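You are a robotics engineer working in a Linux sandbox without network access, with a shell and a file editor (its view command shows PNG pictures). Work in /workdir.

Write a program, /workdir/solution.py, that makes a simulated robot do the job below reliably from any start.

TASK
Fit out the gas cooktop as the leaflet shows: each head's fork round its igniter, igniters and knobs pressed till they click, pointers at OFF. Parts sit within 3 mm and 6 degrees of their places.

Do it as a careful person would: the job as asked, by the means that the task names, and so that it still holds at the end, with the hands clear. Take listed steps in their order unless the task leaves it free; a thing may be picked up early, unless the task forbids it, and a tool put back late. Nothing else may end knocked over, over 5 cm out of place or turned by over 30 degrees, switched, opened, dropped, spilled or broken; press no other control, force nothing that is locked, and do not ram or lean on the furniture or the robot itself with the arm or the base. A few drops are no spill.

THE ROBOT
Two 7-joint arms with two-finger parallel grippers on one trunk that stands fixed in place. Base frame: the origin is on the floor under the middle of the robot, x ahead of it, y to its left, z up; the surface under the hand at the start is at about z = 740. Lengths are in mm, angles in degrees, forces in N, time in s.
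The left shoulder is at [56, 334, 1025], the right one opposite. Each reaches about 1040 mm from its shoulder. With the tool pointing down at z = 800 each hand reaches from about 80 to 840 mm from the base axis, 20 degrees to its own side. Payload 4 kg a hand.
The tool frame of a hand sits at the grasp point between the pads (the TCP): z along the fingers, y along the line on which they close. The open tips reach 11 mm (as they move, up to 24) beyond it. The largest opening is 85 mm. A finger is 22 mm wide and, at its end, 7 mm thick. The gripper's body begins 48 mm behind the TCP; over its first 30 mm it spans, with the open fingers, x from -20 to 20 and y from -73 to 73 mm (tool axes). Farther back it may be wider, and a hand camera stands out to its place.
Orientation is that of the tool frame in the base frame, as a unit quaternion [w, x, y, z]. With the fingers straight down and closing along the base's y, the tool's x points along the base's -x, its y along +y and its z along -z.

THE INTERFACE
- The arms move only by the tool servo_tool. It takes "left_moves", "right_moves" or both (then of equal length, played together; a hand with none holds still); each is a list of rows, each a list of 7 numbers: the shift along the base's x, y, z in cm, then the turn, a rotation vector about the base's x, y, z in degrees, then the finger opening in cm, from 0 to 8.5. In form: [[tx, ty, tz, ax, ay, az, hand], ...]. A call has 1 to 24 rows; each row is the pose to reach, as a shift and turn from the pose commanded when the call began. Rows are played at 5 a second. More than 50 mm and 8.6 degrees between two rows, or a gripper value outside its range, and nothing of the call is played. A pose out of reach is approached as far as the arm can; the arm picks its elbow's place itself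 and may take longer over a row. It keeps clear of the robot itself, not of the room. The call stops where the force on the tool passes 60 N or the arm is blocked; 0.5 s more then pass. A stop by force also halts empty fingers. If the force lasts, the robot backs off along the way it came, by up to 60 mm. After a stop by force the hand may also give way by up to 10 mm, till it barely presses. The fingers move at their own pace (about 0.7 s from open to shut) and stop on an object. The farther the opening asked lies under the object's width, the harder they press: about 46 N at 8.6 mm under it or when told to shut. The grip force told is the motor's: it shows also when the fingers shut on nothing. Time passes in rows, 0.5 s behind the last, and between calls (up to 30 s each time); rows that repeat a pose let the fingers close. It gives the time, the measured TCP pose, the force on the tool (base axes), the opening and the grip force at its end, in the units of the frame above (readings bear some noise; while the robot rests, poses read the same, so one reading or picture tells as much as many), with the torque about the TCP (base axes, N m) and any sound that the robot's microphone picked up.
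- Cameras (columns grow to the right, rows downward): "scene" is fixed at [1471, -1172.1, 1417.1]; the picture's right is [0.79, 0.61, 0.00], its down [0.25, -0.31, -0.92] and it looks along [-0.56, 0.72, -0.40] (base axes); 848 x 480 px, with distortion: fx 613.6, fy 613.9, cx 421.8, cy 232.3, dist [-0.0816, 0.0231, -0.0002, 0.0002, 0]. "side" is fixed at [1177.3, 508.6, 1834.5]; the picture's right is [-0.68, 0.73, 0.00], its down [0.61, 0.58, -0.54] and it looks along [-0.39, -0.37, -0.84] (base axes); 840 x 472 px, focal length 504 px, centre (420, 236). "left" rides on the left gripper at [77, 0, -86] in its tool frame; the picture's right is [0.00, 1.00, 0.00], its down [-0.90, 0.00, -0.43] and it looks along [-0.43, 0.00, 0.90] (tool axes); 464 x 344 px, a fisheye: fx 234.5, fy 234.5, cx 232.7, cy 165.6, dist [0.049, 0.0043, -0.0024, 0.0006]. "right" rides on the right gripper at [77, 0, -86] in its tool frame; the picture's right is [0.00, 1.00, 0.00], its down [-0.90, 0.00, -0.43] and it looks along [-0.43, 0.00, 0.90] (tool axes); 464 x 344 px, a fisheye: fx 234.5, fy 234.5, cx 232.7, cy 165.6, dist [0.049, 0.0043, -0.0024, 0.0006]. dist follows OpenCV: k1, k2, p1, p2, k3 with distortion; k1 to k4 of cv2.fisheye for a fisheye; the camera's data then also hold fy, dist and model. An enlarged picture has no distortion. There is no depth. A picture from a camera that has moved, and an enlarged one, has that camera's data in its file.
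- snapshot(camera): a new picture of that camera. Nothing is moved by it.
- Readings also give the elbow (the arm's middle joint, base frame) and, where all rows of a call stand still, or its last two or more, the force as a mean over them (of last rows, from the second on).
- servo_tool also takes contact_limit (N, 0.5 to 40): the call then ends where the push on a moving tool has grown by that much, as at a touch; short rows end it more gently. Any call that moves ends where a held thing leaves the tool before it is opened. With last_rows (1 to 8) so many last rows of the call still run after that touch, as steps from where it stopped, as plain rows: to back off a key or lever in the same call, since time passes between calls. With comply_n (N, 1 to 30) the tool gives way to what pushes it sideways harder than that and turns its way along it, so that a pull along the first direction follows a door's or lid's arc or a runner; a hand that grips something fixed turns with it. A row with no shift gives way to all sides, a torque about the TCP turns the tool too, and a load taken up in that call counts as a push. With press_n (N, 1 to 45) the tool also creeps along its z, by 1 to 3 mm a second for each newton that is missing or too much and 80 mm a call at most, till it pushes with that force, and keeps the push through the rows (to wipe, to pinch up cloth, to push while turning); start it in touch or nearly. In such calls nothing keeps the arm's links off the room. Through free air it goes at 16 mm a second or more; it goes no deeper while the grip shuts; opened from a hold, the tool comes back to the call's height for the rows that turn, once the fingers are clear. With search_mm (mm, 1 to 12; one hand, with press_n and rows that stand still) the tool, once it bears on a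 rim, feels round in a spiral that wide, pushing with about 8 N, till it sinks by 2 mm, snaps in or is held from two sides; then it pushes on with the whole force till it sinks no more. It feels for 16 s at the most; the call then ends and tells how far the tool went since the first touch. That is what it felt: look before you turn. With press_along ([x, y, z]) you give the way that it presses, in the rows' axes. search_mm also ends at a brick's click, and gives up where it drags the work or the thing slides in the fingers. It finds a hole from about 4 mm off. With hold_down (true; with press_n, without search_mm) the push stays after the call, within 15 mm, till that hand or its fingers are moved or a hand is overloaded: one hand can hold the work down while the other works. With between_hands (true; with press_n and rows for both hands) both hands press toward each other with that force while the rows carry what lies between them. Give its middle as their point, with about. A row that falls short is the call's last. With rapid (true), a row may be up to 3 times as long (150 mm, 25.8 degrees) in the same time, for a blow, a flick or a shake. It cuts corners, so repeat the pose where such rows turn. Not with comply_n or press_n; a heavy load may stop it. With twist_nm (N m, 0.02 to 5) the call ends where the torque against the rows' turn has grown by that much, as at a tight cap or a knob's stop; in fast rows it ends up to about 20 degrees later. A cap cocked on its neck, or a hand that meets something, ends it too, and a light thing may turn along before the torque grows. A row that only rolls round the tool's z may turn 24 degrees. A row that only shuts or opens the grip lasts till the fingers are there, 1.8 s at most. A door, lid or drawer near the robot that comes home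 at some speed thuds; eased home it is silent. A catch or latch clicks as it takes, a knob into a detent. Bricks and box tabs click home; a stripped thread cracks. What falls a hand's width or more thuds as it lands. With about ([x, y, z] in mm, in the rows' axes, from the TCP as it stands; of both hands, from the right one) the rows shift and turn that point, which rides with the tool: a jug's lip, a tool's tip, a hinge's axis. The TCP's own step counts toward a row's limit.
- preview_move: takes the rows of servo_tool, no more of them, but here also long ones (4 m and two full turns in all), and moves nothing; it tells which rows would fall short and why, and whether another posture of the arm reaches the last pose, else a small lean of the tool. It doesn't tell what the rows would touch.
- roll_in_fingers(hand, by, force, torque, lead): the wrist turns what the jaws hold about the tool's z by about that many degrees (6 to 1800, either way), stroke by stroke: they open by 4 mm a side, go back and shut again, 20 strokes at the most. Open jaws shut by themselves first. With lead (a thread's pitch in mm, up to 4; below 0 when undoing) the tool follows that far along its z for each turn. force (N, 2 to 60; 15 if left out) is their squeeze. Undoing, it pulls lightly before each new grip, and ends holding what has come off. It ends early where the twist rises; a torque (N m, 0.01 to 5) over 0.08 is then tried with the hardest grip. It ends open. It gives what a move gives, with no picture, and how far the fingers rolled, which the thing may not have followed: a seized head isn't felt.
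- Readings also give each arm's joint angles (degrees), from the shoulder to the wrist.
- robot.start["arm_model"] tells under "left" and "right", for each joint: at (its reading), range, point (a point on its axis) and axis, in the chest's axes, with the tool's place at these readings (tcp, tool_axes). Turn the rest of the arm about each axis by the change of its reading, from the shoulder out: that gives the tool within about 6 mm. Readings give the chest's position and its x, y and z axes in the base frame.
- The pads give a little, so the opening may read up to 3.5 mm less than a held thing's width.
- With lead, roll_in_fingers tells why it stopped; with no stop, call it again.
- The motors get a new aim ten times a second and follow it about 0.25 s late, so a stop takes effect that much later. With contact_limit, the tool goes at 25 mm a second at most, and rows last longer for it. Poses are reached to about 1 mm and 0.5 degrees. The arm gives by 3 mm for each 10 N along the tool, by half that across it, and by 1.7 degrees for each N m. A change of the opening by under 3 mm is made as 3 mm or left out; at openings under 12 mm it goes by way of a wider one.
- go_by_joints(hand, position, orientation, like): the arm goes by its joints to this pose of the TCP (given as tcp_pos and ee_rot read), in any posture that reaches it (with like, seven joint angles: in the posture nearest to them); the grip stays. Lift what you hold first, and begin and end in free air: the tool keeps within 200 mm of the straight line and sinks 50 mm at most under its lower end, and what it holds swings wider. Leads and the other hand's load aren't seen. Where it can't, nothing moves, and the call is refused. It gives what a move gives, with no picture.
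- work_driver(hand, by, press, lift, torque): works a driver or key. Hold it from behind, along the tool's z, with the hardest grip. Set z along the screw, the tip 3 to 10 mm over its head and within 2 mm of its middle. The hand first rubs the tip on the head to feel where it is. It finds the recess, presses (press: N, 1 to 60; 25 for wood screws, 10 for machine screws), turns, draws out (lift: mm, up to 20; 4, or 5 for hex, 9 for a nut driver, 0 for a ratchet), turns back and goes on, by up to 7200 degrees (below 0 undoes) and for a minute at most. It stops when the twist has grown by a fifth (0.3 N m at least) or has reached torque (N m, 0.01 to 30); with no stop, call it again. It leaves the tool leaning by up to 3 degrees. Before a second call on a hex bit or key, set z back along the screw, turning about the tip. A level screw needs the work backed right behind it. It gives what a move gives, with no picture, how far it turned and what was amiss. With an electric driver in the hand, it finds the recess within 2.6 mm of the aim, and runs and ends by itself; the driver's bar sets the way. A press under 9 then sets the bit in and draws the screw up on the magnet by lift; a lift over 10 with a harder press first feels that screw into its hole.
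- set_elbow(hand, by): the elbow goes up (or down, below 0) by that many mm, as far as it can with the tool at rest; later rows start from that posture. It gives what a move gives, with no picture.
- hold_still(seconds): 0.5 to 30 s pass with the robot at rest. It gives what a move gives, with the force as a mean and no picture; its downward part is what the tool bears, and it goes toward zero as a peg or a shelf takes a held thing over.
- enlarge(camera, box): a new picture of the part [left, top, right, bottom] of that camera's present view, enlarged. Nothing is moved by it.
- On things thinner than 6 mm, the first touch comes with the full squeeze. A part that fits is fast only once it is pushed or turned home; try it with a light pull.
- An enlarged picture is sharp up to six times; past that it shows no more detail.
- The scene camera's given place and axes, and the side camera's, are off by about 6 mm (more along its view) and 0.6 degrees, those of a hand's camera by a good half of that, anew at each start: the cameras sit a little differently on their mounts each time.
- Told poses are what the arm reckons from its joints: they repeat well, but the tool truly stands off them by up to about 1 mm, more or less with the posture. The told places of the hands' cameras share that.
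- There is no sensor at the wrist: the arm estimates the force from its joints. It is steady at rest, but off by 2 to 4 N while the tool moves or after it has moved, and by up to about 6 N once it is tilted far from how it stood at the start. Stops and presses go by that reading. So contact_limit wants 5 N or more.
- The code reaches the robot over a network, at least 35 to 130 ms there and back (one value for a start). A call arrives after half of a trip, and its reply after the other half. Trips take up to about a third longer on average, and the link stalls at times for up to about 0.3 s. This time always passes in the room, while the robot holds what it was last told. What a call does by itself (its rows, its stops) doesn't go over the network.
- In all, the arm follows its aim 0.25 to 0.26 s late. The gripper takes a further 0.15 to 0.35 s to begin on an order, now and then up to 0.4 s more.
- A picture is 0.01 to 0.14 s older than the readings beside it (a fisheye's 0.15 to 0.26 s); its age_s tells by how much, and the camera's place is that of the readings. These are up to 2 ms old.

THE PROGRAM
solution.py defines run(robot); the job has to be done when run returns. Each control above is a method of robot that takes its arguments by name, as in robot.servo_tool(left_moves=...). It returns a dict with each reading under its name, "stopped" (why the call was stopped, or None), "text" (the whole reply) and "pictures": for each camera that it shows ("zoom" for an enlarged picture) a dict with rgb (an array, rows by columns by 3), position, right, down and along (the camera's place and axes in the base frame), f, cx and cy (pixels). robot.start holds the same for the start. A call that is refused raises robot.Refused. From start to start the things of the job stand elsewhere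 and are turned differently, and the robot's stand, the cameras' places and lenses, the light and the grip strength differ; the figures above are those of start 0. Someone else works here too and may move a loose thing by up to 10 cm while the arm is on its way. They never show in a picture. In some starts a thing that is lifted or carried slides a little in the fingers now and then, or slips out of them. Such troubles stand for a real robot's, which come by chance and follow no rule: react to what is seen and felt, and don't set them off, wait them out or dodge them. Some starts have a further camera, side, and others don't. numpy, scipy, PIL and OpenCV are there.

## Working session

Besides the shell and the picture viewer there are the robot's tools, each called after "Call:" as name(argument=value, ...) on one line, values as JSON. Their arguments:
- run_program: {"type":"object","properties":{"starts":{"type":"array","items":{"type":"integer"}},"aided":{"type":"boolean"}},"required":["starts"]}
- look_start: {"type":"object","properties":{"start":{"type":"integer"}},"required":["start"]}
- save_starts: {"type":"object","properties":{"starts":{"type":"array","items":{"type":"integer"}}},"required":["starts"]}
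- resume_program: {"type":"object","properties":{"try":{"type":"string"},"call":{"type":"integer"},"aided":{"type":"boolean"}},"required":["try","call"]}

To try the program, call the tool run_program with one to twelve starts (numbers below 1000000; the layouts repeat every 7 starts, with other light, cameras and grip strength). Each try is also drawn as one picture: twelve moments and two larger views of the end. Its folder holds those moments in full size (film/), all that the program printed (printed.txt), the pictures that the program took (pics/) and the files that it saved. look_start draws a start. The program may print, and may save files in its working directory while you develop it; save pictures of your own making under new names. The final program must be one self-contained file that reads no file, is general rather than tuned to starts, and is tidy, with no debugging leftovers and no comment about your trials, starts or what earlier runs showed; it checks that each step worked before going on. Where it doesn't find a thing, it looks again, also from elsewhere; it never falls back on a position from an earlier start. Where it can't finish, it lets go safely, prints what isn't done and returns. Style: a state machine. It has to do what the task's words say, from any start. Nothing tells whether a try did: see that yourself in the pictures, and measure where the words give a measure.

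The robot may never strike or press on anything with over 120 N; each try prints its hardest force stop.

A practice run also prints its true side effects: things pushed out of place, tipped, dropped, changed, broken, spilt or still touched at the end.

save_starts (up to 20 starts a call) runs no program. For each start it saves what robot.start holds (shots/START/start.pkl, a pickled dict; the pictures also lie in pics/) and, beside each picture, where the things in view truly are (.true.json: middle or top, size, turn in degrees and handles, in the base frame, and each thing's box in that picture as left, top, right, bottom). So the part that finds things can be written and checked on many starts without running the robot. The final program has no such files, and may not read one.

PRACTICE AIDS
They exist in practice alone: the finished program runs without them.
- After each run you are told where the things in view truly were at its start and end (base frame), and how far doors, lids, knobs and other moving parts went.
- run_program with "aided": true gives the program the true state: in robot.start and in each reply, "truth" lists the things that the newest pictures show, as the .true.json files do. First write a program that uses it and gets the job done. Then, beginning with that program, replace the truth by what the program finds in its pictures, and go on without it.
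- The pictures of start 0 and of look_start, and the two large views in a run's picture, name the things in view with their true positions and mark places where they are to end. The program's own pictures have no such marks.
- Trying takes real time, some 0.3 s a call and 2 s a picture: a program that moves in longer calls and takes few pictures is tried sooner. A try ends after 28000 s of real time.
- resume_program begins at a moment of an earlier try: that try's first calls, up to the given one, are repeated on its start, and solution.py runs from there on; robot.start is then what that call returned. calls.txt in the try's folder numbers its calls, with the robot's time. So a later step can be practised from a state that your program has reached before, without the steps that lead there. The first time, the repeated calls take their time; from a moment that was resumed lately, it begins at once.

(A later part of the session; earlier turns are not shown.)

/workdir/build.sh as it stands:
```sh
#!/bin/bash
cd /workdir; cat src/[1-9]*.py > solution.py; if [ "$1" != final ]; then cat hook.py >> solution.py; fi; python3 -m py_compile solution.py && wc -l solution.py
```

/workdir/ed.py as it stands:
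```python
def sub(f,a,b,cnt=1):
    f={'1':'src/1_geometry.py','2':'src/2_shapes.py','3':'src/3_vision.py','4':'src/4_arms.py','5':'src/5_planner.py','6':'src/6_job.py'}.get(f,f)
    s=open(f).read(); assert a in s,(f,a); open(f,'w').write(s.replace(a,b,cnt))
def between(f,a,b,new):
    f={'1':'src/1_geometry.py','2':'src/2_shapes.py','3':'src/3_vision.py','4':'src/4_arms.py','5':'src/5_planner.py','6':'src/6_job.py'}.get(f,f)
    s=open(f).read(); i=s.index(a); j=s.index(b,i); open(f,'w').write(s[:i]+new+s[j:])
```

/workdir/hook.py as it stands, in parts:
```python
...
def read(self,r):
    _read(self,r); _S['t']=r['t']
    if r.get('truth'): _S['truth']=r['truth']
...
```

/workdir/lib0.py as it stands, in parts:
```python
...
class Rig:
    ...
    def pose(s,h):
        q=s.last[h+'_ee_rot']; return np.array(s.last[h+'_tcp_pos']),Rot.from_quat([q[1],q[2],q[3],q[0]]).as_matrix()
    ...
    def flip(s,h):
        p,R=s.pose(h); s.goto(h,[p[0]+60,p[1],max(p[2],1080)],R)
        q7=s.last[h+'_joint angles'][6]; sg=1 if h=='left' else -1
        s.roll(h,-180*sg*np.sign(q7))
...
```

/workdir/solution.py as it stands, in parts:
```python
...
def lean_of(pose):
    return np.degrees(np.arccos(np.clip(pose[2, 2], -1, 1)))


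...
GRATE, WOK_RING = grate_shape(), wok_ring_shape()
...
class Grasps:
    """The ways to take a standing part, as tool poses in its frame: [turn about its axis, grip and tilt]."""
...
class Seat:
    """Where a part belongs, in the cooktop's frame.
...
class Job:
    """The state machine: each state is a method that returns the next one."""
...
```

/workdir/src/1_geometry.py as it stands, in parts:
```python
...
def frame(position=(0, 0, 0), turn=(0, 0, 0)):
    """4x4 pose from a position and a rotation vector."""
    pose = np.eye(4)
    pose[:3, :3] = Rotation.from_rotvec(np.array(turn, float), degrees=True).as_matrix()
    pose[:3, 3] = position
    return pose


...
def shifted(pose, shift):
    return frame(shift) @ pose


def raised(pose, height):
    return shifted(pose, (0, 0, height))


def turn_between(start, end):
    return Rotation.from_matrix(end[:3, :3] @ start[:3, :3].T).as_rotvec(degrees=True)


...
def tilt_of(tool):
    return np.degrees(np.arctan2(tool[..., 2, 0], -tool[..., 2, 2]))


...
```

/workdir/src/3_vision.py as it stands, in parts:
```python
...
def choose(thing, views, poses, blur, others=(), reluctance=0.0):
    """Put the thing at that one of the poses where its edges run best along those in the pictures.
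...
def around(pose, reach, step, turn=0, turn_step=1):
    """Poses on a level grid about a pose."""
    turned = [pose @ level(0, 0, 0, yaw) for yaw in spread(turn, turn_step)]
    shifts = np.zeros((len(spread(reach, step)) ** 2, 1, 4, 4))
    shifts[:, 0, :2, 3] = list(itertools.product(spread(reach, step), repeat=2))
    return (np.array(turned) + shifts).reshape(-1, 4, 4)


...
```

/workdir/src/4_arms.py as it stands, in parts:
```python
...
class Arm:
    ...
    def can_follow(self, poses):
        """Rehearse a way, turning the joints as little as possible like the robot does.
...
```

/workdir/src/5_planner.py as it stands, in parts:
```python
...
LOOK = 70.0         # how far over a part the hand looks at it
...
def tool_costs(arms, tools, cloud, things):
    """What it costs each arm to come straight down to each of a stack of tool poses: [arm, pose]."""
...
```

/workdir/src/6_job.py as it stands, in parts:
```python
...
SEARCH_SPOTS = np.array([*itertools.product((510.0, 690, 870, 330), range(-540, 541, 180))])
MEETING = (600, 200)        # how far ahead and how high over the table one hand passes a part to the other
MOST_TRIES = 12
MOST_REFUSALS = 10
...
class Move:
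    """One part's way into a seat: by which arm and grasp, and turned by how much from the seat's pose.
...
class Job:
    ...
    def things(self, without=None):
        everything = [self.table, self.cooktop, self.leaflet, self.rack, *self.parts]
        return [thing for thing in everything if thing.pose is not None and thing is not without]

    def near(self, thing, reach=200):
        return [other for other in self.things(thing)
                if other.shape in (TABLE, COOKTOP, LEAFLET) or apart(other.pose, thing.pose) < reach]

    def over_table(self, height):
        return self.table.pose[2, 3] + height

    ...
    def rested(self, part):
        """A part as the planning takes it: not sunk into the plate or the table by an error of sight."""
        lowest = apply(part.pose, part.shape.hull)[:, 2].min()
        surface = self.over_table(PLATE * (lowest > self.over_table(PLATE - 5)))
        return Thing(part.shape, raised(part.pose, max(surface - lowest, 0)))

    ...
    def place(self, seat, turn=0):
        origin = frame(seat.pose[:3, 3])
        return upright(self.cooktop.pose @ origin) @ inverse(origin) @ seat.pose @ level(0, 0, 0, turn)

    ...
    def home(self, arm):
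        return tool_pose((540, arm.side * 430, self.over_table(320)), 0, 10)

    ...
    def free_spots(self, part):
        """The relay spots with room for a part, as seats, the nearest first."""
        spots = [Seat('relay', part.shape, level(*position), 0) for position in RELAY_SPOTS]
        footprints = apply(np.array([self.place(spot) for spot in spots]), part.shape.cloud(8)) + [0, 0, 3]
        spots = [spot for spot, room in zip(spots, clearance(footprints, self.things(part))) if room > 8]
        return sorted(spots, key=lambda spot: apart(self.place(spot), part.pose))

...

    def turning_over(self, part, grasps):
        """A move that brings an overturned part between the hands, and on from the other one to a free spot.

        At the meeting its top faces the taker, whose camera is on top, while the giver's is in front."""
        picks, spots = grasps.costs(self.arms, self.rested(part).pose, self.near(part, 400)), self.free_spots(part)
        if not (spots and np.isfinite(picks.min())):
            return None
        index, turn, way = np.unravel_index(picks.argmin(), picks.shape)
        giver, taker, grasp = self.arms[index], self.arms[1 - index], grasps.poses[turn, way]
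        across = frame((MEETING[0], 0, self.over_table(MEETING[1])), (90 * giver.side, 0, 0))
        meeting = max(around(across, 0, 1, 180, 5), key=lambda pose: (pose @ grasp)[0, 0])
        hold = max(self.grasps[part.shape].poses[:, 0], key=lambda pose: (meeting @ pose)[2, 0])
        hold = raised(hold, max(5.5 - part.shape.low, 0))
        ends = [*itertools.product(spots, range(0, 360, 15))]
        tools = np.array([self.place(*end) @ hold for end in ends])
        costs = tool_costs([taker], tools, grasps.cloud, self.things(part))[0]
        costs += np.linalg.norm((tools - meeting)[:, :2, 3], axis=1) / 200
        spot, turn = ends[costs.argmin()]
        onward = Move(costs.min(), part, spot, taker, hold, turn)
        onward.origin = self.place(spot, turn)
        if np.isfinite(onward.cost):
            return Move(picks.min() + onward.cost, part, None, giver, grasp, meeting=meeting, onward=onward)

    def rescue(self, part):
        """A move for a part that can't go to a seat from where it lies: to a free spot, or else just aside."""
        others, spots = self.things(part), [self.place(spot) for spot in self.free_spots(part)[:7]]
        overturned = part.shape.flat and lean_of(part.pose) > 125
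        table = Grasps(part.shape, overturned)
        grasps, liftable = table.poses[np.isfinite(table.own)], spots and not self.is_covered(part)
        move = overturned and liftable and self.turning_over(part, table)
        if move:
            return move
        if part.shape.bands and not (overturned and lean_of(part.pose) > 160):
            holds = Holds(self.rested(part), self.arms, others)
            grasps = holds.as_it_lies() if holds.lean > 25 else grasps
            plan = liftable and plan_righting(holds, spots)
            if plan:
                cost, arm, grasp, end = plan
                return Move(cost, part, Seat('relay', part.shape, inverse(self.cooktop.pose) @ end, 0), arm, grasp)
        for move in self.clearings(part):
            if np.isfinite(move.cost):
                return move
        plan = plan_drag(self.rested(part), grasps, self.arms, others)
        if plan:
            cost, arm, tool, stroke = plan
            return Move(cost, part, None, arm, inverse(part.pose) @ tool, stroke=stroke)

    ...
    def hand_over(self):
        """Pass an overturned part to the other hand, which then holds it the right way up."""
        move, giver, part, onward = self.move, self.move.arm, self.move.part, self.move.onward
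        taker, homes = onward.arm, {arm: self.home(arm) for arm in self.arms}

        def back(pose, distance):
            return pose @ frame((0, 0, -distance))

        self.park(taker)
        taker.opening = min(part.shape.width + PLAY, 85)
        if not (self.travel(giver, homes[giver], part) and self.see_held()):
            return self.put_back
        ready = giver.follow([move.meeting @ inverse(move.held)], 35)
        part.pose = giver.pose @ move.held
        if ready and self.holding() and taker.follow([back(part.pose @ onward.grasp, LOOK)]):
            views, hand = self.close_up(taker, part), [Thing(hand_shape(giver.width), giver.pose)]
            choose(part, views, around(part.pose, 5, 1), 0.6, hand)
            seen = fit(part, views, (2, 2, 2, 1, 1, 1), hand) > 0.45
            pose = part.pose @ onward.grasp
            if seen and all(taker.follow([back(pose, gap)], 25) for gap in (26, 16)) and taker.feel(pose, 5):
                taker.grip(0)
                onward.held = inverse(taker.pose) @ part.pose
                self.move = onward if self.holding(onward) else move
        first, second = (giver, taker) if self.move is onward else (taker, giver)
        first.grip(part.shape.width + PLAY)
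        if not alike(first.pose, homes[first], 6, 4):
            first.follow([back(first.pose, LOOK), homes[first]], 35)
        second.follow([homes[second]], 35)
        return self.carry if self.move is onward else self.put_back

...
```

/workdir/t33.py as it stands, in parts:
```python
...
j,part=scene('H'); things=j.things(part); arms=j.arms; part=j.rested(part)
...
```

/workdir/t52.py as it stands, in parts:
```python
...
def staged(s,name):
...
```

```bash
cd /workdir && python3 - <<'E'
from ed import *
between('6','    def turning_over(self','    def rescue(self','''    def turning_over(self, part, grasps):
        """A move that brings an overturned part between the hands, and on from the other one to a free spot.

        At the meeting its top faces the taker, whose camera is on top, while the giver's is in front."""
        picks, spots = grasps.costs(self.arms, self.rested(part).pose, self.near(part, 400)), self.free_spots(part)
        if not (spots and np.isfinite(picks.min())):
            return None
        index, turn, way = np.unravel_index(picks.argmin(), picks.shape)
        giver, taker, grasp = self.arms[index], self.arms[1 - index], grasps.poses[turn, way]
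        attitudes = around(frame(turn=(90 * giver.side, 0, 0)), 0, 1, 180, 5)
        attitude = max(attitudes, key=lambda pose: (pose @ grasp)[0, 0])
        holds = max(self.grasps[part.shape].poses[:, :6], key=lambda holds: (attitude @ holds[0])[2, 0])
        holds = raised(holds, max(5.5 - part.shape.low, 0))
        ends = [*itertools.product(spots, range(0, 360, 15), holds)]
        tools = np.array([self.place(spot, turn) @ hold for spot, turn, hold in ends])
        costs = tool_costs([taker], tools, grasps.cloud, self.things(part))[0] + (tilt_of(tools) / 16) ** 2
        costs += np.linalg.norm(tools[:, :2, 3] - MEETINGS[0][:2], axis=1) / 200
        spot, turn, hold = ends[costs.argmin()]
        onward = Move(costs.min(), part, spot, taker, hold, turn)
        onward.origin = self.place(spot, turn)
        for x, y, height in MEETINGS if np.isfinite(onward.cost) else []:
            meeting = shifted(attitude, (x, y * giver.side, self.over_table(height)))
            if all(arm.can_follow([self.home(arm), backed(tool, LOOK), tool])
                   for arm, tool in ((giver, meeting @ grasp), (taker, meeting @ hold))):
                return Move(picks.min() + onward.cost, part, None, giver, grasp, meeting=meeting, onward=onward)

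''')
sub('6','''MEETING = (600, 200)        # how far ahead and how high over the table one hand passes a part to the other
''','''MEETINGS = [(600, 0, 200), (660, -60, 220), (720, -60, 260)]     # ahead, toward the giver and over the table
''')
sub('1','''def turn_between(''','''def backed(tool, distance):
    return tool @ frame((0, 0, -distance))


def turn_between(''')
sub('6','''        taker, homes = onward.arm, {arm: self.home(arm) for arm in self.arms}

        def back(pose, distance):
            return pose @ frame((0, 0, -distance))

''','''        taker, homes = onward.arm, {arm: self.home(arm) for arm in self.arms}
''')
s=open('src/6_job.py').read().replace('[back(','[backed('); open('src/6_job.py','w').write(s)
sub('6','choose(part, views, around(part.pose, 5, 1), 0.6, hand)','choose(part, views, part.pose @ around(frame(), 5, 1), 0.6, hand)')
E
grep -n "back(" src/6_job.py; cat t32.py | head -40; ./build.sh; (python3 t54.py 0 12 > /tmp/a.txt 2>&1 & python3 t54.py 12 24 > /tmp/b.txt 2>&1; wait); cat /tmp/a.txt /tmp/b.txt | cut -c1-260
```

```text
542:    def put_back(self):
import sys
exec(open('t12.py').read().split("if __name__")[0]); SH={s.name:s for s in [TABLE,COOKTOP,RACK,LEAFLET,IGNITER,FLAME_RING,KNOB,GRATE,WOK_RING,*HEADS.values(),*CAPS.values()]}
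def rebuild(things,seated=()):
    r=R(); r.start=pickle.load(open(f'shots/0/start.pkl','rb')); j=Job(r)
    for a,b in things:
        if a in('cooktop','leaflet','rack','table'): getattr(j,a).pose=b
        else: next(p for p in j.parts if p.shape.name==a and p.pose is None).pose=b
    j.table.pose=level(0,0,j.cooktop.pose[2,3]-46)
    for s in j.seats:
        if s.name in seated: s.part=min([p for p in j.parts if p.shape is s.shape and p.pose is not None],key=lambda p:apart(p.pose,j.place(s)))
    kin(j); return j
def scene_at(run,t):
    L=pickle.load(open(f'runs/{run}/log.pkl','rb')); s=min(L['scenes'],key=lambda s:abs(s['t']-t)); return rebuild(s['things'],s['seated'])
if __name__=='__main__':
    j=scene_at('015_start33',164); part=next(p for p in j.parts if p.pose is not None and lean_of(p.pose)>45)
    print([j.place(s)[:3,3].round() for s in j.free_spots(part)])
    for n in range(4):
        t0=time.time(); m=j.move=j.rescue(part); print(m.cost,lean_of(j.place(m.seat)),'%.1fs'%(time.time()-t0)); play(j); m.seat.part=None
        if lean_of(part.pose)<45: break
2022 solution.py
0 large head [ 563. -321.  752.]: hand r c2.2 h5 t0 [True, np.True_, np.True_] gap 28 room 15 29 q [-10.  67. -21.  84. -78.  75.  58.] [-16.  79. -29.  80. -76.  81. 153.] -> [717. -72.] 1s
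1 medium head [ 665. -245.  752.]: hand r c14.1 h128 t30 [True, np.True_, np.True_] gap 24 room 35 29 q [  -8.   60.  -21.  117. -123.   72.   96.] [-16.  79. -29.  80. -76.  82. 152.] -> [717. -43.] 1s
2 small head [ 630. -157.  798.]: hand r c1.4 h-40 t0 [True, np.True_, np.True_] gap 14 room 48 35 q [-11.  67. -21.  85. -78.  75.  58.] [-16.  68. -27.  84. -72.  71. 146.] -> [656. 140.] 2s
3 flame ring [636. 235. 754.]: move(medium cap) drag[14. 14.] hand l c3.5 h-101 t10 [True, np.True_, np.True_] gap 26 room 58 31 q [-10.  63. -19.  96. -92.  71.  70.] [-16.  75. -29.  82. -75.  78. 151.] -> [735. -69.] 7s
4 large cap [ 797. -250.  753.]: hand r c6.6 h78 t35 [True, np.True_, np.True_] gap 32 room 60 31 q [   2.   59.  -22.  107. -137.   66.   93.] [-19.  71. -27.  69. -66.  78. 133.] -> [669. 145.] 2s
5 medium cap [557. 283. 753.]: hand l c1.7 h1 t-0 [True, np.True_, np.True_] gap 24 room 57 31 q [-11.  67. -21.  84. -78.  75.  58.] [-16.  75. -29.  82. -75.  78. 151.] -> [ 757. -134.] 1s
6 small cap [594. 294. 753.]: hand l c1.7 h-5 t-0 [True, np.True_, np.True_] gap 17 room 44 35 q [-11.  67. -21.  85. -78.  75.  58.] [-16.  68. -27.  84. -72.  71. 146.] -> [ 655. -338.] 2s
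7 wok ring [506. 312. 764.]: hand l c2.0 h3 t0 [True, np.True_, np.True_] gap 43 room 57 14 q [-11.  73. -22.  82. -77.  73.  61.] [-15.  72. -29.  71. -68.  73. 136.] -> [ 586. -343.] 2s
8 large head [ 484. -315.  752.]: hand r c2.3 h-56 t-0 [True, np.True_, np.True_] gap 28 room 57 29 q [-11.  67. -21.  85. -78.  74.  58.] [-16.  79. -29.  80. -76.  81. 153.] -> [717. -43.] 1s
9 medium head [528. 165. 798.]: hand l c1.1 h-21 t0 [True, np.True_, np.True_] gap 22 room 57 31 q [-11.  67. -21.  85. -78.  75.  58.] [-16.  75. -28.  82. -75.  78. 151.] -> [728. -65.] 2s
10 small head [ 662. -134.  798.]: hand r c1.0 h31 t5 [True, np.True_, np.True_] gap 14 room 56 35 q [-12.  65. -21.  91. -84.  72.  63.] [-16.  68. -27.  84. -72.  71. 146.] -> [681. 141.] 1s
11 flame ring [680.  57. 800.]: hand l c2.2 h-69 t5 [True, np.True_, np.True_] gap 27 room 56 35 q [-11.  65. -22.  90. -84.  71.  63.] [-16.  68. -28.  84. -72.  71. 146.] -> [ 652. -337.] 1s
12 large cap [ 514. -342.  753.]: hand r c1.0 h32 t0 [True, np.True_, np.True_] gap 31 room 46 35 q [-10.  66. -20.  84. -79.  75.  58.] [-16.  68. -28.  84. -72.  71. 146.] -> [682. 137.] 1s
13 medium cap [620. 265. 753.]: hand l c2.6 h-59 t5 [True, np.True_, np.True_] gap 23 room 57 35 q [-11.  65. -21.  91. -84.  72.  64.] [-16.  68. -28.  84. -72.  71. 146.] -> [ 655. -338.] 1s
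14 small cap [611. 116. 799.]: hand l c1.0 h-17 t-0 [True, np.True_, np.True_] gap 17 room 57 14 q [-11.  67. -21.  84. -78.  75.  58.] [-16.  72. -28.  83. -74.  75. 149.] -> [ 723. -137.] 2s
15 wok ring [774. 349. 764.]: hand l c2.0 h20 t5 [True, np.True_, np.True_] gap 42 room 56 35 q [-11.  72. -23.  88. -83.  70.  68.] [-15.  73. -29.  71. -68.  73. 136.] -> [ 595. -318.] 2s
16 large head [ 557. -174.  798.]: hand r c2.3 h36 t0 [True, np.True_, np.True_] gap 28 room 47 35 q [-10.  67. -21.  85. -78.  75.  58.] [-16.  68. -28.  84. -72.  71. 146.] -> [506. 320.] 1s
17 medium head [ 591. -362.  752.]: hand r c2.7 h30 t-0 [True, np.True_, np.True_] gap 23 room 57 27 q [-10.  66. -20.  85. -79.  75.  58.] [-15.  83. -30.  78. -77.  85. 154.] -> [735. -69.] 1s
18 small head [ 635. -409.  752.]: hand r c0.9 h-27 t-0 [True, np.True_, np.True_] gap 14 room 46 35 q [-11.  66. -21.  85. -78.  75.  58.] [-16.  68. -27.  84. -72.  71. 146.] -> [669. 145.] 2s
19 flame ring [677.  88. 800.]: hand l c1.5 h-23 t-0 [True, np.True_, np.True_] gap 28 room 57 31 q [-11.  67. -21.  84. -78.  74.  58.] [-16.  75. -29.  82. -75.  78. 151.] -> [ 757. -134.] 1s
20 large cap [ 654. -261.  753.]: hand r c2.4 h90 t5 [True, np.True_, np.True_] gap 30 room 57 35 q [-11.  65. -21.  90. -84.  72.  63.] [-16.  68. -28.  84. -72.  71. 146.] -> [672. 144.] 2s
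     UNFOLD left [-11.  -0. -16.   0.   6.  -1.  -4.]
21 medium cap [440. 221. 753.]: move(small cap) drag[-29.   0.] hand l c1.3 h-9 t-0 [True, np.True_, np.True_] gap 24 room 57 14 q [-11.  67. -21.  84. -78.  75.  58.] [-16.  72. -28.  83. -74.  74. 149.] -> [ 723. -137.] 6s
22 small cap [708. 322. 753.]: hand l c2.0 h-71 t0 [True, np.True_, np.True_] gap 17 room 57 31 q [-11.  66. -20.  85. -79.  75.  58.] [-16.  75. -28.  82. -75.  78. 151.] -> [717. -43.] 2s
23 wok ring [583. 260. 764.]: drag[ 0. 14.] hand l c2.0 h0 t0 [True, np.True_, np.True_] gap 43 room 56 35 q [-11.  73. -22.  82. -77.  73.  61.] [-15.  73. -29.  71. -68.  73. 136.] -> [ 606. -340.] 6s
```

```bash
cd /workdir && cat > exp/flip.py <<'E'


# ======== flip experiment
_init=Job.__init__; _done=set()
def init(self,robot):
    _init(self,robot); s=self.steps
    self.steps=[s[1],s[2],s[3],s[4][:1],s[5][:1],s[6]]; self.seats=[x for st in self.steps for x in st]
Job.__init__=init
def _reverse(self,part):
    G=self.grasps[part.shape]; O=Grasps(part.shape,True); picks=G.costs(self.arms,self.rested(part).pose,self.near(part,400)); picks[:,:,3:]=np.inf
    spots=[Seat('relay',part.shape,s.pose@frame((0,0,part.shape.height),(180,0,0)),0) for s in self.free_spots(part)]
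    for k in np.argsort(picks,None)[:40]:
        index,turn,way=np.unravel_index(k,picks.shape)
        if not np.isfinite(picks[index,turn,way]) or not spots: break
        giver,taker,grasp=self.arms[index],self.arms[1-index],G.poses[turn,way]
        att=max(around(frame(turn=(-90*giver.side,0,0)),0,1,180,2.5),key=lambda p:(p@grasp)[0,0])
        i=max(range(len(O.poses)),key=lambda i:(att@O.poses[i,0])[2,0]); holds=O.poses[i,:5][np.isfinite(O.own[i,:5])]
        if not len(holds): continue
        ends=[*itertools.product(spots,range(0,360,15),holds)]; tools=np.array([self.place(s,t)@h for s,t,h in ends])
        c=tool_costs([taker],tools,G.cloud,self.things(part))[0]+(tilt_of(tools)/16)**2+np.random.rand(len(tools))*3
        if not np.isfinite(c.min()): continue
        s,t,h=ends[c.argmin()]; on=Move(c.min(),part,s,taker,h,t); on.origin=self.place(s,t)
        return Move(1,part,None,giver,grasp,meeting=shifted(att,(600,0,self.over_table(200))),onward=on)
_choose=Job.choose_move
def choose_move(self):
    nxt=_choose(self); m=self.move
    if nxt==self.approach and m.part.shape is not GRATE and m.part not in _done and lean_of(m.part.pose)<5 and m.seat in self.seats:
        _done.add(m.part); r=_reverse(self,m.part); _log('FLIP',m.part.shape.name,bool(r)); self.move=r or m
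    return nxt
Job.choose_move=choose_move
E
cat > flipbuild.sh <<'E'
#!/bin/bash
cd /workdir; cat src/[1-9]*.py hook.py exp/flip.py > solution.py; python3 -m py_compile solution.py && wc -l solution.py
E
chmod +x flipbuild.sh; ./flipbuild.sh; cat odd.sh sm.sh g.sh; python3 - <<'E'
import sys; sys.argv=['x']
exec(open('t52.py').read().split("if __name__")[0])
_log=print
exec(open('exp/flip.py').read().replace('Job.__init__=init',''))
rng=np.random.default_rng(0)
for n in 'large head,small head,flame ring,small cap,large knob,wok ring'.split(','):
    j,seat,part=staged(1,n); m=_reverse(j,part); print(n,m and (m.arm.name,m.onward.cost,m.onward.origin[:3,3].round(),lean_of(m.onward.origin)))
E
```

```text
2052 solution.py
#!/bin/bash
# only the moves that were not plain
for d in "$@"; do ./sm.sh $d | grep -v -E '^t=[0-9]+ [a-z ]+ cost [0-9.]+ OK( click)? \[[^]]*\]$' | grep -v '^$'; cat runs/$d/printed.txt | tail -2; done
#!/bin/bash
# one line per move
for d in "$@"; do echo "== $d"; awk '/^(APPROACH|DRAG)/{s=$0; sub(/^[A-Z]* /,"",s); sub(/real=[0-9]* /,"",s); sub(/lean 0 /,"",s); n=split(s,a,"/"); printf "\n%s %s", a[1], a[3]; next} /RESULT/{s=$0; sub(/.*(OK|NOT)/,"",s); printf " %s%s", ($0~/ OK /?"OK":"NOT"), s} /^PUT_BACK/{printf " PUT_BACK"} /^PUSH_HOME/{printf " PUSH"} /search_mm/{printf " probe"} /left the tool/{printf " SLIP"} /  held False/{printf " heldF"} /^DROP/{printf " DROP"} /^GIVEUP/{printf " GIVEUP"} /FORGET/{printf " FORGET(%s)",$2} /INSPECT/{printf " insp%s", ($0~/True/?"+":"-")} /REFUSED/{printf " REFUSED"} /lost: \[.+\]/{printf " hunt"} /Traceback/{printf " CRASH"} END{print ""}' runs/$d/log.txt | tr -s ' '; tail -1 runs/$d/log.txt | cut -c1-60; done
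g () 
{ 
    awk -v T="t=$2 " 'index($0,"APPROACH " T)==1{p=1} p&&/^(CHOOSE|HUNT)/{exit} p' runs/$1/log.txt | sed -e 's/ q \[[^]]*\]//' -e 's/ el \[[^]]*\]//' -e "s/\['stops so far[^]]*\]//" -e 's/the force on the tool changed.*/touch/' -e "s/'press_along': \[0, 0, -1\], //" | tr -s ' ' | cut -c1-${W:-135} | tail -${3:-14}
}
large head ('right', np.float64(1.5343262291937596), array([775., 562., 752.]), np.float64(180.0))
small head None
flame ring ('left', np.float64(0.2074550198308795), array([ 725., -168.,  800.]), np.float64(180.0))
small cap ('left', np.float64(0.2995527077122377), array([ 695., -318.,  753.]), np.float64(180.0))
large knob None
wok ring ('left', np.float64(0.03434126953857324), array([ 595., -538.,  764.]), np.float64(180.0))
```

```bash
cd /workdir && sed -i 's/\[:40\]/[:400]/; s/s\[4\]\[:1\],//' exp/flip.py && ./flipbuild.sh && sed -i 's|/^PUT_BACK/{printf " PUT_BACK"}|/^PUT_BACK/{printf " PUT_BACK"} /^HAND_OVER/{printf " HAND"}|' sm.sh
```

```text
2052 solution.py
```

Call:
run_program(starts=[1,2,3], aided=true)

```text
start 1: the program ran to its end; ended at 1713 s after 886 calls; force stops 0; side effects: none; picture: runs/024_start1/film.png
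truly, at the start (base frame, mm): gas cooktop middle [655.0, 12.0, 772.0], turned 90.0 degrees; large burner head middle [805.0, -306.0, 746.0], turned 78.0 degrees; large burner cap middle [412.0, -279.0, 746.0], turned 80.0 degrees; pan grate middle [769.0, -488.0, 766.0], turned 79.0 degrees; medium burner head middle [682.0, -275.0, 746.0], turned 87.0 degrees; medium burner cap middle [608.0, 322.0, 746.0], turned 74.0 degrees; pan grate middle [478.0, -460.0, 766.0], turned 98.0 degrees; small burner head middle [581.0, -260.0, 746.0], turned 95.0 degrees; small burner cap middle [514.0, 290.0, 746.0], turned 106.0 degrees; pan grate middle [450.0, 458.0, 766.0], turned 90.0 degrees; flame ring middle [693.0, 380.0, 747.0], turned 97.0 degrees; wok ring middle [664.0, 495.0, 752.0], turned 85.0 degrees; igniter middle [785.0, 275.0, 763.0], turned 90.0 degrees; burner knob middle [909.0, 331.0, 752.0], turned 88.0 degrees; igniter middle [740.0, 275.0, 763.0], turned 90.0 degrees; burner knob middle [786.0, 337.0, 752.0], turned 92.0 degrees
truly, at the end (base frame, mm): gas cooktop middle [655.0, 12.0, 772.0], turned 90.0 degrees; large burner head middle [572.0, -92.0, 800.0], turned 90.0 degrees; large burner cap middle [581.0, -92.0, 815.0], turned -20.0 degrees; pan grate middle [580.0, -91.0, 812.0], turned 90.0 degrees; medium burner head middle [537.0, 117.0, 800.0], turned 89.0 degrees; medium burner cap middle [546.0, 118.0, 807.0], turned -103.0 degrees; pan grate middle [478.0, -460.0, 766.0], turned 98.0 degrees; small burner head middle [737.0, 118.0, 801.0], turned 86.0 degrees; small burner cap middle [745.0, 118.0, 808.0], turned 19.0 degrees; pan grate middle [450.0, 458.0, 766.0], turned 90.0 degrees; flame ring middle [581.0, -93.0, 807.0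], turned -150.0 degrees; wok ring middle [581.0, -92.0, 844.0], turned 180.0 degrees; igniter middle [785.0, 275.0, 763.0], turned 90.0 degrees; burner knob middle [909.0, 331.0, 752.0], turned 88.0 degrees; igniter middle [740.0, 275.0, 763.0], turned 90.0 degrees; burner knob middle [786.0, 337.0, 752.0], turned 92.0 degrees
The cooktop is fitted out.

start 2: the program ran to its end; ended at 1886 s after 941 calls; force stops 0; side effects: none; picture: runs/024_start2/film.png
truly, at the start (base frame, mm): gas cooktop middle [666.0, -10.0, 772.0], turned 90.0 degrees; large burner head middle [783.0, -316.0, 746.0], turned 81.0 degrees; large burner cap middle [419.0, -288.0, 746.0], turned 97.0 degrees; pan grate middle [779.0, -477.0, 766.0], turned 79.0 degrees; medium burner head middle [679.0, -315.0, 746.0], turned 83.0 degrees; medium burner cap middle [631.0, 280.0, 746.0], turned 82.0 degrees; pan grate middle [478.0, -443.0, 766.0], turned 96.0 degrees; small burner head middle [564.0, -283.0, 746.0], turned 104.0 degrees; small burner cap middle [454.0, 258.0, 746.0], turned 91.0 degrees; pan grate middle [484.0, 453.0, 766.0], turned 93.0 degrees; flame ring middle [707.0, 362.0, 747.0], turned 88.0 degrees; wok ring middle [696.0, 489.0, 752.0], turned 96.0 degrees; igniter middle [785.0, 275.0, 763.0], turned 90.0 degrees; burner knob middle [914.0, 274.0, 752.0], turned 81.0 degrees; igniter middle [740.0, 275.0, 763.0], turned 90.0 degrees; burner knob middle [857.0, 432.0, 752.0], turned 88.0 degrees
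truly, at the end (base frame, mm): gas cooktop middle [666.0, -10.0, 772.0], turned 90.0 degrees; large burner head middle [583.0, -116.0, 800.0], turned 91.0 degrees; large burner cap middle [591.0, -116.0, 815.0], turned -6.0 degrees; pan grate middle [592.0, -116.0, 812.0], turned 90.0 degrees; medium burner head middle [547.0, 94.0, 800.0], turned 90.0 degrees; medium burner cap middle [556.0, 95.0, 807.0], turned -133.0 degrees; pan grate middle [478.0, -443.0, 766.0], turned 96.0 degrees; small burner head middle [748.0, 95.0, 800.0], turned 90.0 degrees; small burner cap middle [756.0, 95.0, 807.0], turned 5.0 degrees; pan grate middle [521.0, 487.0, 766.0], turned 97.0 degrees; flame ring middle [592.0, -116.0, 807.0], turned -122.0 degrees; wok ring middle [591.0, -115.0, 844.0], turned -91.0 degrees; igniter middle [785.0, 275.0, 763.0], turned 90.0 degrees; burner knob middle [914.0, 274.0, 752.0], turned 81.0 degrees; igniter middle [740.0, 275.0, 763.0], turned 90.0 degrees; burner knob middle [857.0, 432.0, 752.0], turned 88.0 degrees
The cooktop is fitted out.

start 3: the program ran to its end; ended at 1389 s after 722 calls; force stops 0; side effects: none; picture: runs/024_start3/film.png
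truly, at the start (base frame, mm): gas cooktop middle [678.0, -9.0, 772.0], turned 85.0 degrees; large burner head middle [776.0, -307.0, 746.0], turned 95.0 degrees; large burner cap middle [468.0, -312.0, 746.0], turned 65.0 degrees; pan grate middle [748.0, -468.0, 766.0], turned 80.0 degrees; medium burner head middle [680.0, -287.0, 746.0], turned 91.0 degrees; medium burner cap middle [608.0, 303.0, 746.0], turned 84.0 degrees; pan grate middle [468.0, -485.0, 766.0], turned 95.0 degrees; small burner head middle [592.0, -313.0, 746.0], turned 106.0 degrees; small burner cap middle [501.0, 280.0, 746.0], turned 79.0 degrees; pan grate middle [493.0, 461.0, 766.0], turned 75.0 degrees; flame ring middle [666.0, 394.0, 747.0], turned 79.0 degrees; wok ring middle [693.0, 551.0, 752.0], turned 88.0 degrees; igniter middle [785.0, 275.0, 763.0], turned 90.0 degrees; burner knob middle [808.0, 335.0, 752.0], turned 63.0 degrees; igniter middle [740.0, 275.0, 763.0], turned 90.0 degrees; burner knob middle [884.0, 367.0, 752.0], turned 77.0 degrees
truly, at the end (base frame, mm): gas cooktop middle [678.0, -9.0, 772.0], turned 85.0 degrees; large burner head middle [586.0, -106.0, 801.0], turned 82.0 degrees; large burner cap middle [594.0, -108.0, 816.0], turned -85.0 degrees; pan grate middle [595.0, -107.0, 812.0], turned 85.0 degrees; medium burner head middle [569.0, 106.0, 800.0], turned 86.0 degrees; medium burner cap middle [577.0, 105.0, 807.0], turned -110.0 degrees; pan grate middle [468.0, -485.0, 766.0], turned 95.0 degrees; small burner head middle [768.0, 89.0, 800.0], turned 85.0 degrees; small burner cap middle [777.0, 89.0, 807.0], turned -105.0 degrees; pan grate middle [493.0, 461.0, 766.0], turned 75.0 degrees; flame ring middle [595.0, -108.0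, 808.0], turned -145.0 degrees; wok ring middle [594.0, -108.0, 844.0], turned -4.0 degrees; igniter middle [785.0, 275.0, 763.0], turned 90.0 degrees; burner knob middle [808.0, 335.0, 752.0], turned 63.0 degrees; igniter middle [740.0, 275.0, 763.0], turned 90.0 degrees; burner knob middle [884.0, 367.0, 752.0], turned 77.0 degrees
The cooktop is fitted out.
```

```bash
cd /workdir && ./odd.sh 024_start1 024_start2 024_start3 | cut -c1-170
```

```text
== 024_start1
t=71 handover right cost 1.0 HAND OK [ 0.1 -0.1 -0.6 -0.3 0.2]
t=148 handover left lean 180 cost 1.4 HAND SLIP PUT_BACK FORGET(large) insp+
t=200 handover left lean 180 cost 1.4 HAND OK [ 0.1 0.8 -0.2 -0.4 0. ]
t=357 handover right cost 1.0 HAND OK [ 0.4 0.1 -0.4 -0.4 1. ]
t=434 handover left lean 179 cost 2.0 HAND OK [ 0.1 0. -0.4 2.3 0. ]
t=588 handover left cost 1.0 HAND OK [-0.6 -0.4 -0.6 0.4 0.6]
t=666 handover right lean 179 cost 0.8 HAND SLIP heldF PUT_BACK FORGET(flame) insp+
t=797 handover left cost 1.0 HAND OK [-0.1 0.5 0.4 -0.1 0.1]
t=871 handover right lean 180 cost 0.8 HAND OK [ 0.2 0.7 0.4 -0.2 0. ]
t=983 handover left cost 1.0 HAND OK [-0.5 -0.3 0.9 0.2 0.2]
t=1057 handover right lean 180 cost 0.8 HAND OK [ 0.3 0.1 0.5 -0.2 0. ]
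t=1157 handover right cost 1.0 HAND OK [ 0.2 0.1 -0.4 -0. 0.2]
t=1235 handover left lean 180 cost 1.0 HAND OK [ 0.4 -0.4 -0.1 -0. 0. ]
t=1333 large grate right cost 0.2 heldF PUT_BACK FORGET(grate) insp+
t=1459 handover left cost 1.0 HAND OK [ 0.2 -0.1 1.3 0.9 0.4]
t=1535 handover right lean 180 cost 0.6 HAND OK [ 0.3 -0.1 1.1 -1. 0. ]
t=1608 wok ring left cost 0.2 probe NOT [ 1.3 -2.3 -0.4 -0.6 0. ]
t=1649 wok ring right cost 0.0 NOT [-0.3 -2.4 1.3 -1.4 3.7]
t=1679 wok ring left lean 4 cost 0.0 OK [-0.1 -0.2 -0.9 -0.3 0. ]
REPORT t=1713 real=1687
The cooktop is fitted out.
== 024_start2
t=72 handover right cost 1.0 HAND OK [ 0.3 -0.4 0.6 -1. 1.2]
t=146 handover left lean 179 cost 1.5 HAND OK [ 0.1 0.8 -0.6 -0. 0. ]
t=220 medium head left cost 5.5
t=267 handover right cost 1.0 HAND OK [-0.4 1. 0.9 -0.5 1. ]
t=361 handover right lean 179 cost 3.0 HAND PUT_BACK FORGET(large) insp+
t=487 handover right lean 174 cost 2.9 HAND PUT_BACK FORGET(large) insp+
t=638 handover right lean 176 cost 3.1 HAND OK [-0.3 0.2 -1. 3.1 0. ]
t=734 large head right cost 0.0
t=800 handover left cost 1.0 HAND OK [ 0.3 0.3 -0.1 0.7 0.5]
t=884 handover right lean 180 cost 0.8 HAND OK [ 0.1 0.2 -0.4 0.2 0. ]
t=987 handover left cost 1.0 HAND OK [-0.7 -0.2 -1.5 -0.2 0.2]
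t=1067 handover right lean 180 cost 0.8 HAND OK [-0.1 -0.3 0.5 0.1 0. ]
t=1173 handover left cost 1.0 HAND OK [-0.3 0.3 0.6 0.2 0.1]
t=1251 handover right lean 180 cost 0.8 HAND OK [ 0.2 0.7 -1.1 -0.2 0. ]
t=1351 handover right cost 1.0 HAND OK [-0.9 -0.7 -0.6 0. 0.1]
t=1431 handover left lean 180 cost 1.6 HAND PUT_BACK FORGET(large) insp+
t=1535 handover left lean 180 cost 1.6 HAND OK [ 0.7 -0.2 1.1 0.3 0. ]
t=1685 handover left cost 1.0 HAND OK [-0.4 0.4 1.3 1. 0.5]
t=1761 handover right lean 180 cost 0.5 HAND OK [ 0.4 1. -0.2 0.5 0. ]
t=1833 wok ring left cost 0.2 NOT [ 1.8 1.5 -2.1 0.6 0. ]
REPORT t=1886 real=1803
The cooktop is fitted out.
== 024_start3
t=71 handover right cost 1.0 HAND OK [-0.4 0.1 0.7 -0.8 0.5]
t=147 handover left lean 180 cost 1.3 HAND OK [ 0.4 0.5 -0.9 4.4 0. ]
t=262 handover right cost 1.0 HAND OK [-0. 0.4 -0.2 -0. 0.9]
t=341 handover left lean 179 cost 1.3 HAND OK [ 0.4 -0.4 -0.4 4.1 0. ]
t=487 handover left cost 1.0 HAND OK [-0.1 0.3 -0.8 -0. 0.3]
t=564 handover right lean 180 cost 0.8 HAND OK [ 0.3 0.3 0.5 -0.4 0. ]
t=662 handover left cost 1.0 HAND OK [-0.1 0.2 -1.3 -0.3 0. ]
t=739 handover right lean 180 cost 0.9 HAND OK [-0.2 0.8 0.8 -0.1 0. ]
t=844 handover right cost 1.0 HAND OK [ 0.6 -0.7 0.3 0.1 0.4]
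t=920 handover left lean 180 cost 1.7 HAND OK [-0.1 -0. 0.4 0.2 0. ]
t=1019 handover left cost 1.0 HAND OK [-0.8 0.2 -0.8 0.2 0.1]
t=1100 handover right lean 180 cost 0.9 HAND OK [0.5 0.3 0.3 0.2 0. ]
t=1239 handover left cost 1.0 HAND PUT_BACK FORGET(wok) insp+
t=1341 wok ring left lean 1 cost 0.2 OK [ 0.4 0.1 -0.9 0.6 0. ]
REPORT t=1389 real=1301
The cooktop is fitted out.
```

```bash
cd /workdir && h(){ awk -v T="t=$2 " 'index($0,"APPROACH " T)==1{p=1} p&&/^HAND_OVER/{q=1} q&&/^(PUT_BACK|CARRY)/{exit} q' runs/$1/log.txt | sed -e 's/ q \[[^]]*\]//' -e 's/ el \[[^]]*\]//' -e "s/\['stops so far[^]]*\]//" -e 's/the force on the tool changed.*/touch/' | tr -s ' ' | cut -c1-210 | tail -${3:-9}; echo; }; h 024_start2 361; h 024_start2 487; h 024_start2 1431; h 024_start3 1239; h 024_start1 148 5;  h 024_start1 666 5
```

```text
 #202 381.8 l n4 [ 539.5 430.2 1060.4] h-0 t10 err [-0.5 0.2 0.3] 0.0 F [0.3, -0.6, -1.4] w 71.2 0.0 
 #203 387.1 r n24 [ 538. -428.7 1059.7] h-0 t10 err [-2. 1.3 -0.4] 0.4 F [-1.6, 0.3, 0.2] w 60.4 49.6 
 fit91 large head v[68] q0.83 [ 538.2 -430.3 1051.1 158.8 178.7] | vs truth [ 1.6 -1.7 -0. ] yaw 111.8 tilt 179
 held True [ 0.01 0.17 -0.63 0.78 -0.97 -5.68]
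 #206 394.5 r n31 [600.1 -7.6 940.2] h-91 t89 err [-1.2 1.1 0.2] 0.6 F [-0.3, 0.2, -2.7] w 60.4 50.3 
 #208 404.0 l n41 [600.7 95. 922.5] h-90 t110 err [2.5 1.4 9.7] 1.0 F [4.8, 1.6, -7.5] w 71.2 0.0 ['the left forearm leant on something, up to 41 N', 'hardest press of base, trunk or arm so far: 41 N']
 #209 404.7 l n1 [600.8 95. 922.6] h-90 t110 err [0.1 0. 0.1] 0.0 F [4.7, 1.5, -7.6] w 71.2 0.0 ['the left forearm leant on something, up to 40 N', 'hardest press of base, trunk or arm so far: 41 N']
 #210 406.0 l n4 [602.1 121.9 923.5] h-90 t110 err [ 1.3 -38.9 24.9] 1.6 F [2.2, 0.4, -6.4] w 71.2 0.2 stopped in row 4 (left hand): the arm was blocked (forearm on something outside); the commanded pose is now
 #212 413.4 r n31 [ 539.8 -429.4 1060.3] h0 t10 err [-0.2 0.6 0.2] 0.2 F [0.2, -0.7, -0.5] w 60.4 50.2 ['the left forearm leant on something, up to 8 N', 'hardest press of base, trunk or arm so far: 67 N', 'sto

 #250 520.7 l n4 [ 540.5 430.3 1060.4] h-0 t10 err [0.5 0.3 0.3] 0.0 F [1.1, -0.8, -1.1] w 85.1 0.1 ['hardest press of base, trunk or arm so far: 67 N', 'stops so far: 1']
 #251 526.1 r n24 [ 538.2 -429.2 1059. ] h-0 t10 err [-1.8 0.8 -1.1] 0.5 F [-1.7, -1.8, -0.7] w 61.6 50.3 ['hardest press of base, trunk or arm so far: 67 N', 'stops so far: 1']
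 fit95 large head v[83] q0.89 [ 537.3 -430.9 1049.2 -137.5 174.7] | vs truth [ 2.2 -2.1 0.7] yaw -101.5 tilt 174
 held True [-0.75 0.71 0.91 -3.28 -4.56 -2.07]
 #254 533.5 r n31 [599.9 -9.2 939.9] h-91 t89 err [-1.7 1.2 -0.2] 0.2 F [-0.6, -0.1, -1.6] w 61.6 50.6 ['hardest press of base, trunk or arm so far: 67 N', 'stops so far: 1']
 #256 542.9 l n41 [600.2 96. 921.8] h-90 t110 err [1.9 2.3 9.6] 1.0 F [2.6, 0.4, -5.2] w 71.2 0.0 ['the left forearm leant on something, up to 39 N', 'hardest press of base, trunk or arm so far: 67 N', 'stops s
 #257 543.6 l n1 [600.3 96. 921.8] h-90 t110 err [0.1 0. 0. ] 0.0 F [2.6, 0.4, -5.1] w 71.2 0.0 ['the left forearm leant on something, up to 36 N', 'hardest press of base, trunk or arm so far: 67 N', 'stops so 
 #258 544.7 l n3 [602.1 118.7 923.2] h-91 t110 err [ 1.3 -43.2 25.1] 1.4 F [1.2, 1.1, -7.3] w 71.2 0.0 stopped in row 3 (left hand): the arm was blocked (forearm on something outside); the commanded pose is now
 #260 552.0 r n31 [ 539.3 -429.8 1060.6] h-0 t10 err [-0.7 0.2 0.5] 0.3 F [-1.9, -0.6, -1.9] w 61.6 49.9 ['the left forearm leant on something, up to 7 N', 'hardest press of base, trunk or arm so far: 67 N', 's

 fit204 large cap v[192] q0.89 [602.6 -1.9 940.2 60. 90. ] | vs truth [ 2.7 -1.4 0.2] yaw 1.0 tilt 90
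 #718 1467.5 r n6 [600.6 -50.8 933.8] h90 t100 err [-2.1 1.4 -0.4] 0.2 F [-1.2, 1.4, -2.5] w 75.6 0.1 ['hardest press of base, trunk or arm so far: 67 N', 'stops so far: 2']
 #719 1468.8 r n4 [602.3 -42.5 935.9] h90 t100 err [-0.4 -0.1 -0.1] 0.2 F [-2.1, 0.5, -0.6] w 75.6 0.1 ['hardest press of base, trunk or arm so far: 67 N', 'stops so far: 2']
 #720 1470.4 r n5 {'contact_limit': 8} [603.1 -26.2 939. ] h90 t100 err [0.4 0.4 0.2] 0.3 F [-2.2, -1.4, -0.6] w 75.6 0.1 ['hardest press of base, trunk or arm so far: 67 N', 'stops so far: 2']
 #721 1472.3 r n1 [607.1 -32.4 938. ] h90 t100 err [ 4. -6.2 -1. ] 0.6 F [2.6, -6.6, -0.6] w 0.0 38.6 ['hardest press of base, trunk or arm so far: 67 N', 'stops so far: 2']
 #722 1474.1 r n1 [603.7 -27. 938.4] h90 t100 err [-3.4 5.4 0.4] 0.6 F [1.5, -2.2, -2.0] w 76.0 0.0 ['hardest press of base, trunk or arm so far: 67 N', 'stops so far: 2']
 #723 1475.2 r n3 [603.5 -95.4 926.7] h90 t100 err [-0.3 0.5 0.4] 0.0 F [-2.5, 1.3, -1.4] w 75.2 0.0 ['hardest press of base, trunk or arm so far: 67 N', 'stops so far: 2']
 #725 1484.1 r n39 [ 539.7 -429.9 1059.9] h-0 t10 err [-0.3 0.1 -0.2] 0.3 F [-1.1, -0.3, -0.2] w 75.2 0.0 ['hardest press of base, trunk or arm so far: 67 N', 'stops so far: 2']
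 #727 1491.4 l n31 [ 540.2 429.3 1059.8] h0 t10 err [ 0.2 -0.7 -0.3] 0.4 F [2.5, -2.3, -2.3] w 65.9 51.1 ['hardest press of base, trunk or arm so far: 67 N', 'stops so far: 2']

 fit212 wok ring v[174] q0.94 [ 543.5 483.9 1024.7 74.9 0.8] | vs truth [-1.5 -0. -2.3] yaw -0.1 tilt 1
 held True [ 0.1 -0.36 -0.9 -0.41 0.62 0.23]
 #668 1268.1 l n30 [597.4 35.8 994.9] h-10 t89 err [0.5 1. 0.3] 0.4 F [-4.3, -1.0, -4.1] w 7.2 51.5 
 #670 1277.0 r n38 [655.1 -70.4 940.2] h90 t90 err [-0. -0.5 0.2] 0.3 F [0.3, 0.0, 1.2] w 17.5 0.0 
 fit213 wok ring v[175] q0.40 [599.8 1.7 940.4 76.5 91.2] | vs truth [-1.5 -1.3 -0.9] yaw -14.5 tilt 90
 #672 1277.9 r n1 [655.2 -70.5 940.3] h90 t90 err [ 1.7 -1.1 0.4] 0.1 F [0.2, -0.1, 1.3] w 17.5 0.0 
 #673 1279.2 r n3 [ 655.1 -139.9 940.3] h90 t90 err [-0.3 0.6 0.4] 0.0 F [2.0, 0.9, 2.1] w 17.5 0.1 
 #675 1288.0 r n38 [ 539.7 -429.6 1059.5] h0 t10 err [-0.3 0.4 -0.7] 0.6 F [1.0, 1.6, -2.1] w 17.5 0.1 
 #677 1295.1 l n30 [ 539.9 429.2 1059.7] h0 t10 err [-0.1 -0.8 -0.5] 0.5 F [-0.2, -0.3, -4.1] w 7.2 51.7 

HAND_OVER t=160 real=181
 #95 161.0 r n4 [ 539.2 -430.3 1059.1] h0 t10 err [-0.8 -0.3 0.1] 0.3 F [-1.1, 0.6, 1.2] w 71.0 0.1 
 #96 163.2 l n19 [705.3 445.8 864.7] h-10 t10 err [ 165.3 15.8 -194.3] 10.3 F [-1.5, -1.0, 0.2] w 0.0 28.7 stopped in row 6 (left hand): the held thing left the tool; the commanded pose is now the measured one 

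 #369 705.6 l n1 [597. 26.6 937.6] h-89 t90 err [-0.3 0.2 -0.1] 0.2 F [-1.4, -3.5, 1.8] w 61.0 38.5 
 #370 706.8 r n1 [600.4 -4.9 939.1] h180 t90 err [ 0.2 -0.1 0.1] 0.0 F [1.7, 1.8, 2.9] w 71.8 0.1 
 #371 707.9 r n3 [599.3 -75. 938.5] h180 t90 err [-0.9 -0.1 -0.2] 0.2 F [2.1, 0.6, 1.0] w 71.8 0.1 
 #373 715.2 r n31 [ 540.3 -429.8 1058.5] h-0 t10 err [ 0.3 0.2 -0.5] 0.4 F [0.4, 2.3, 0.5] w 71.8 0.0 
 #375 724.1 l n38 [ 540.2 430. 1059.7] h-0 t10 err [0.2 0. 0.7] 0.4 F [-0.8, -1.0, -0.2] w 61.0 38.5 
```

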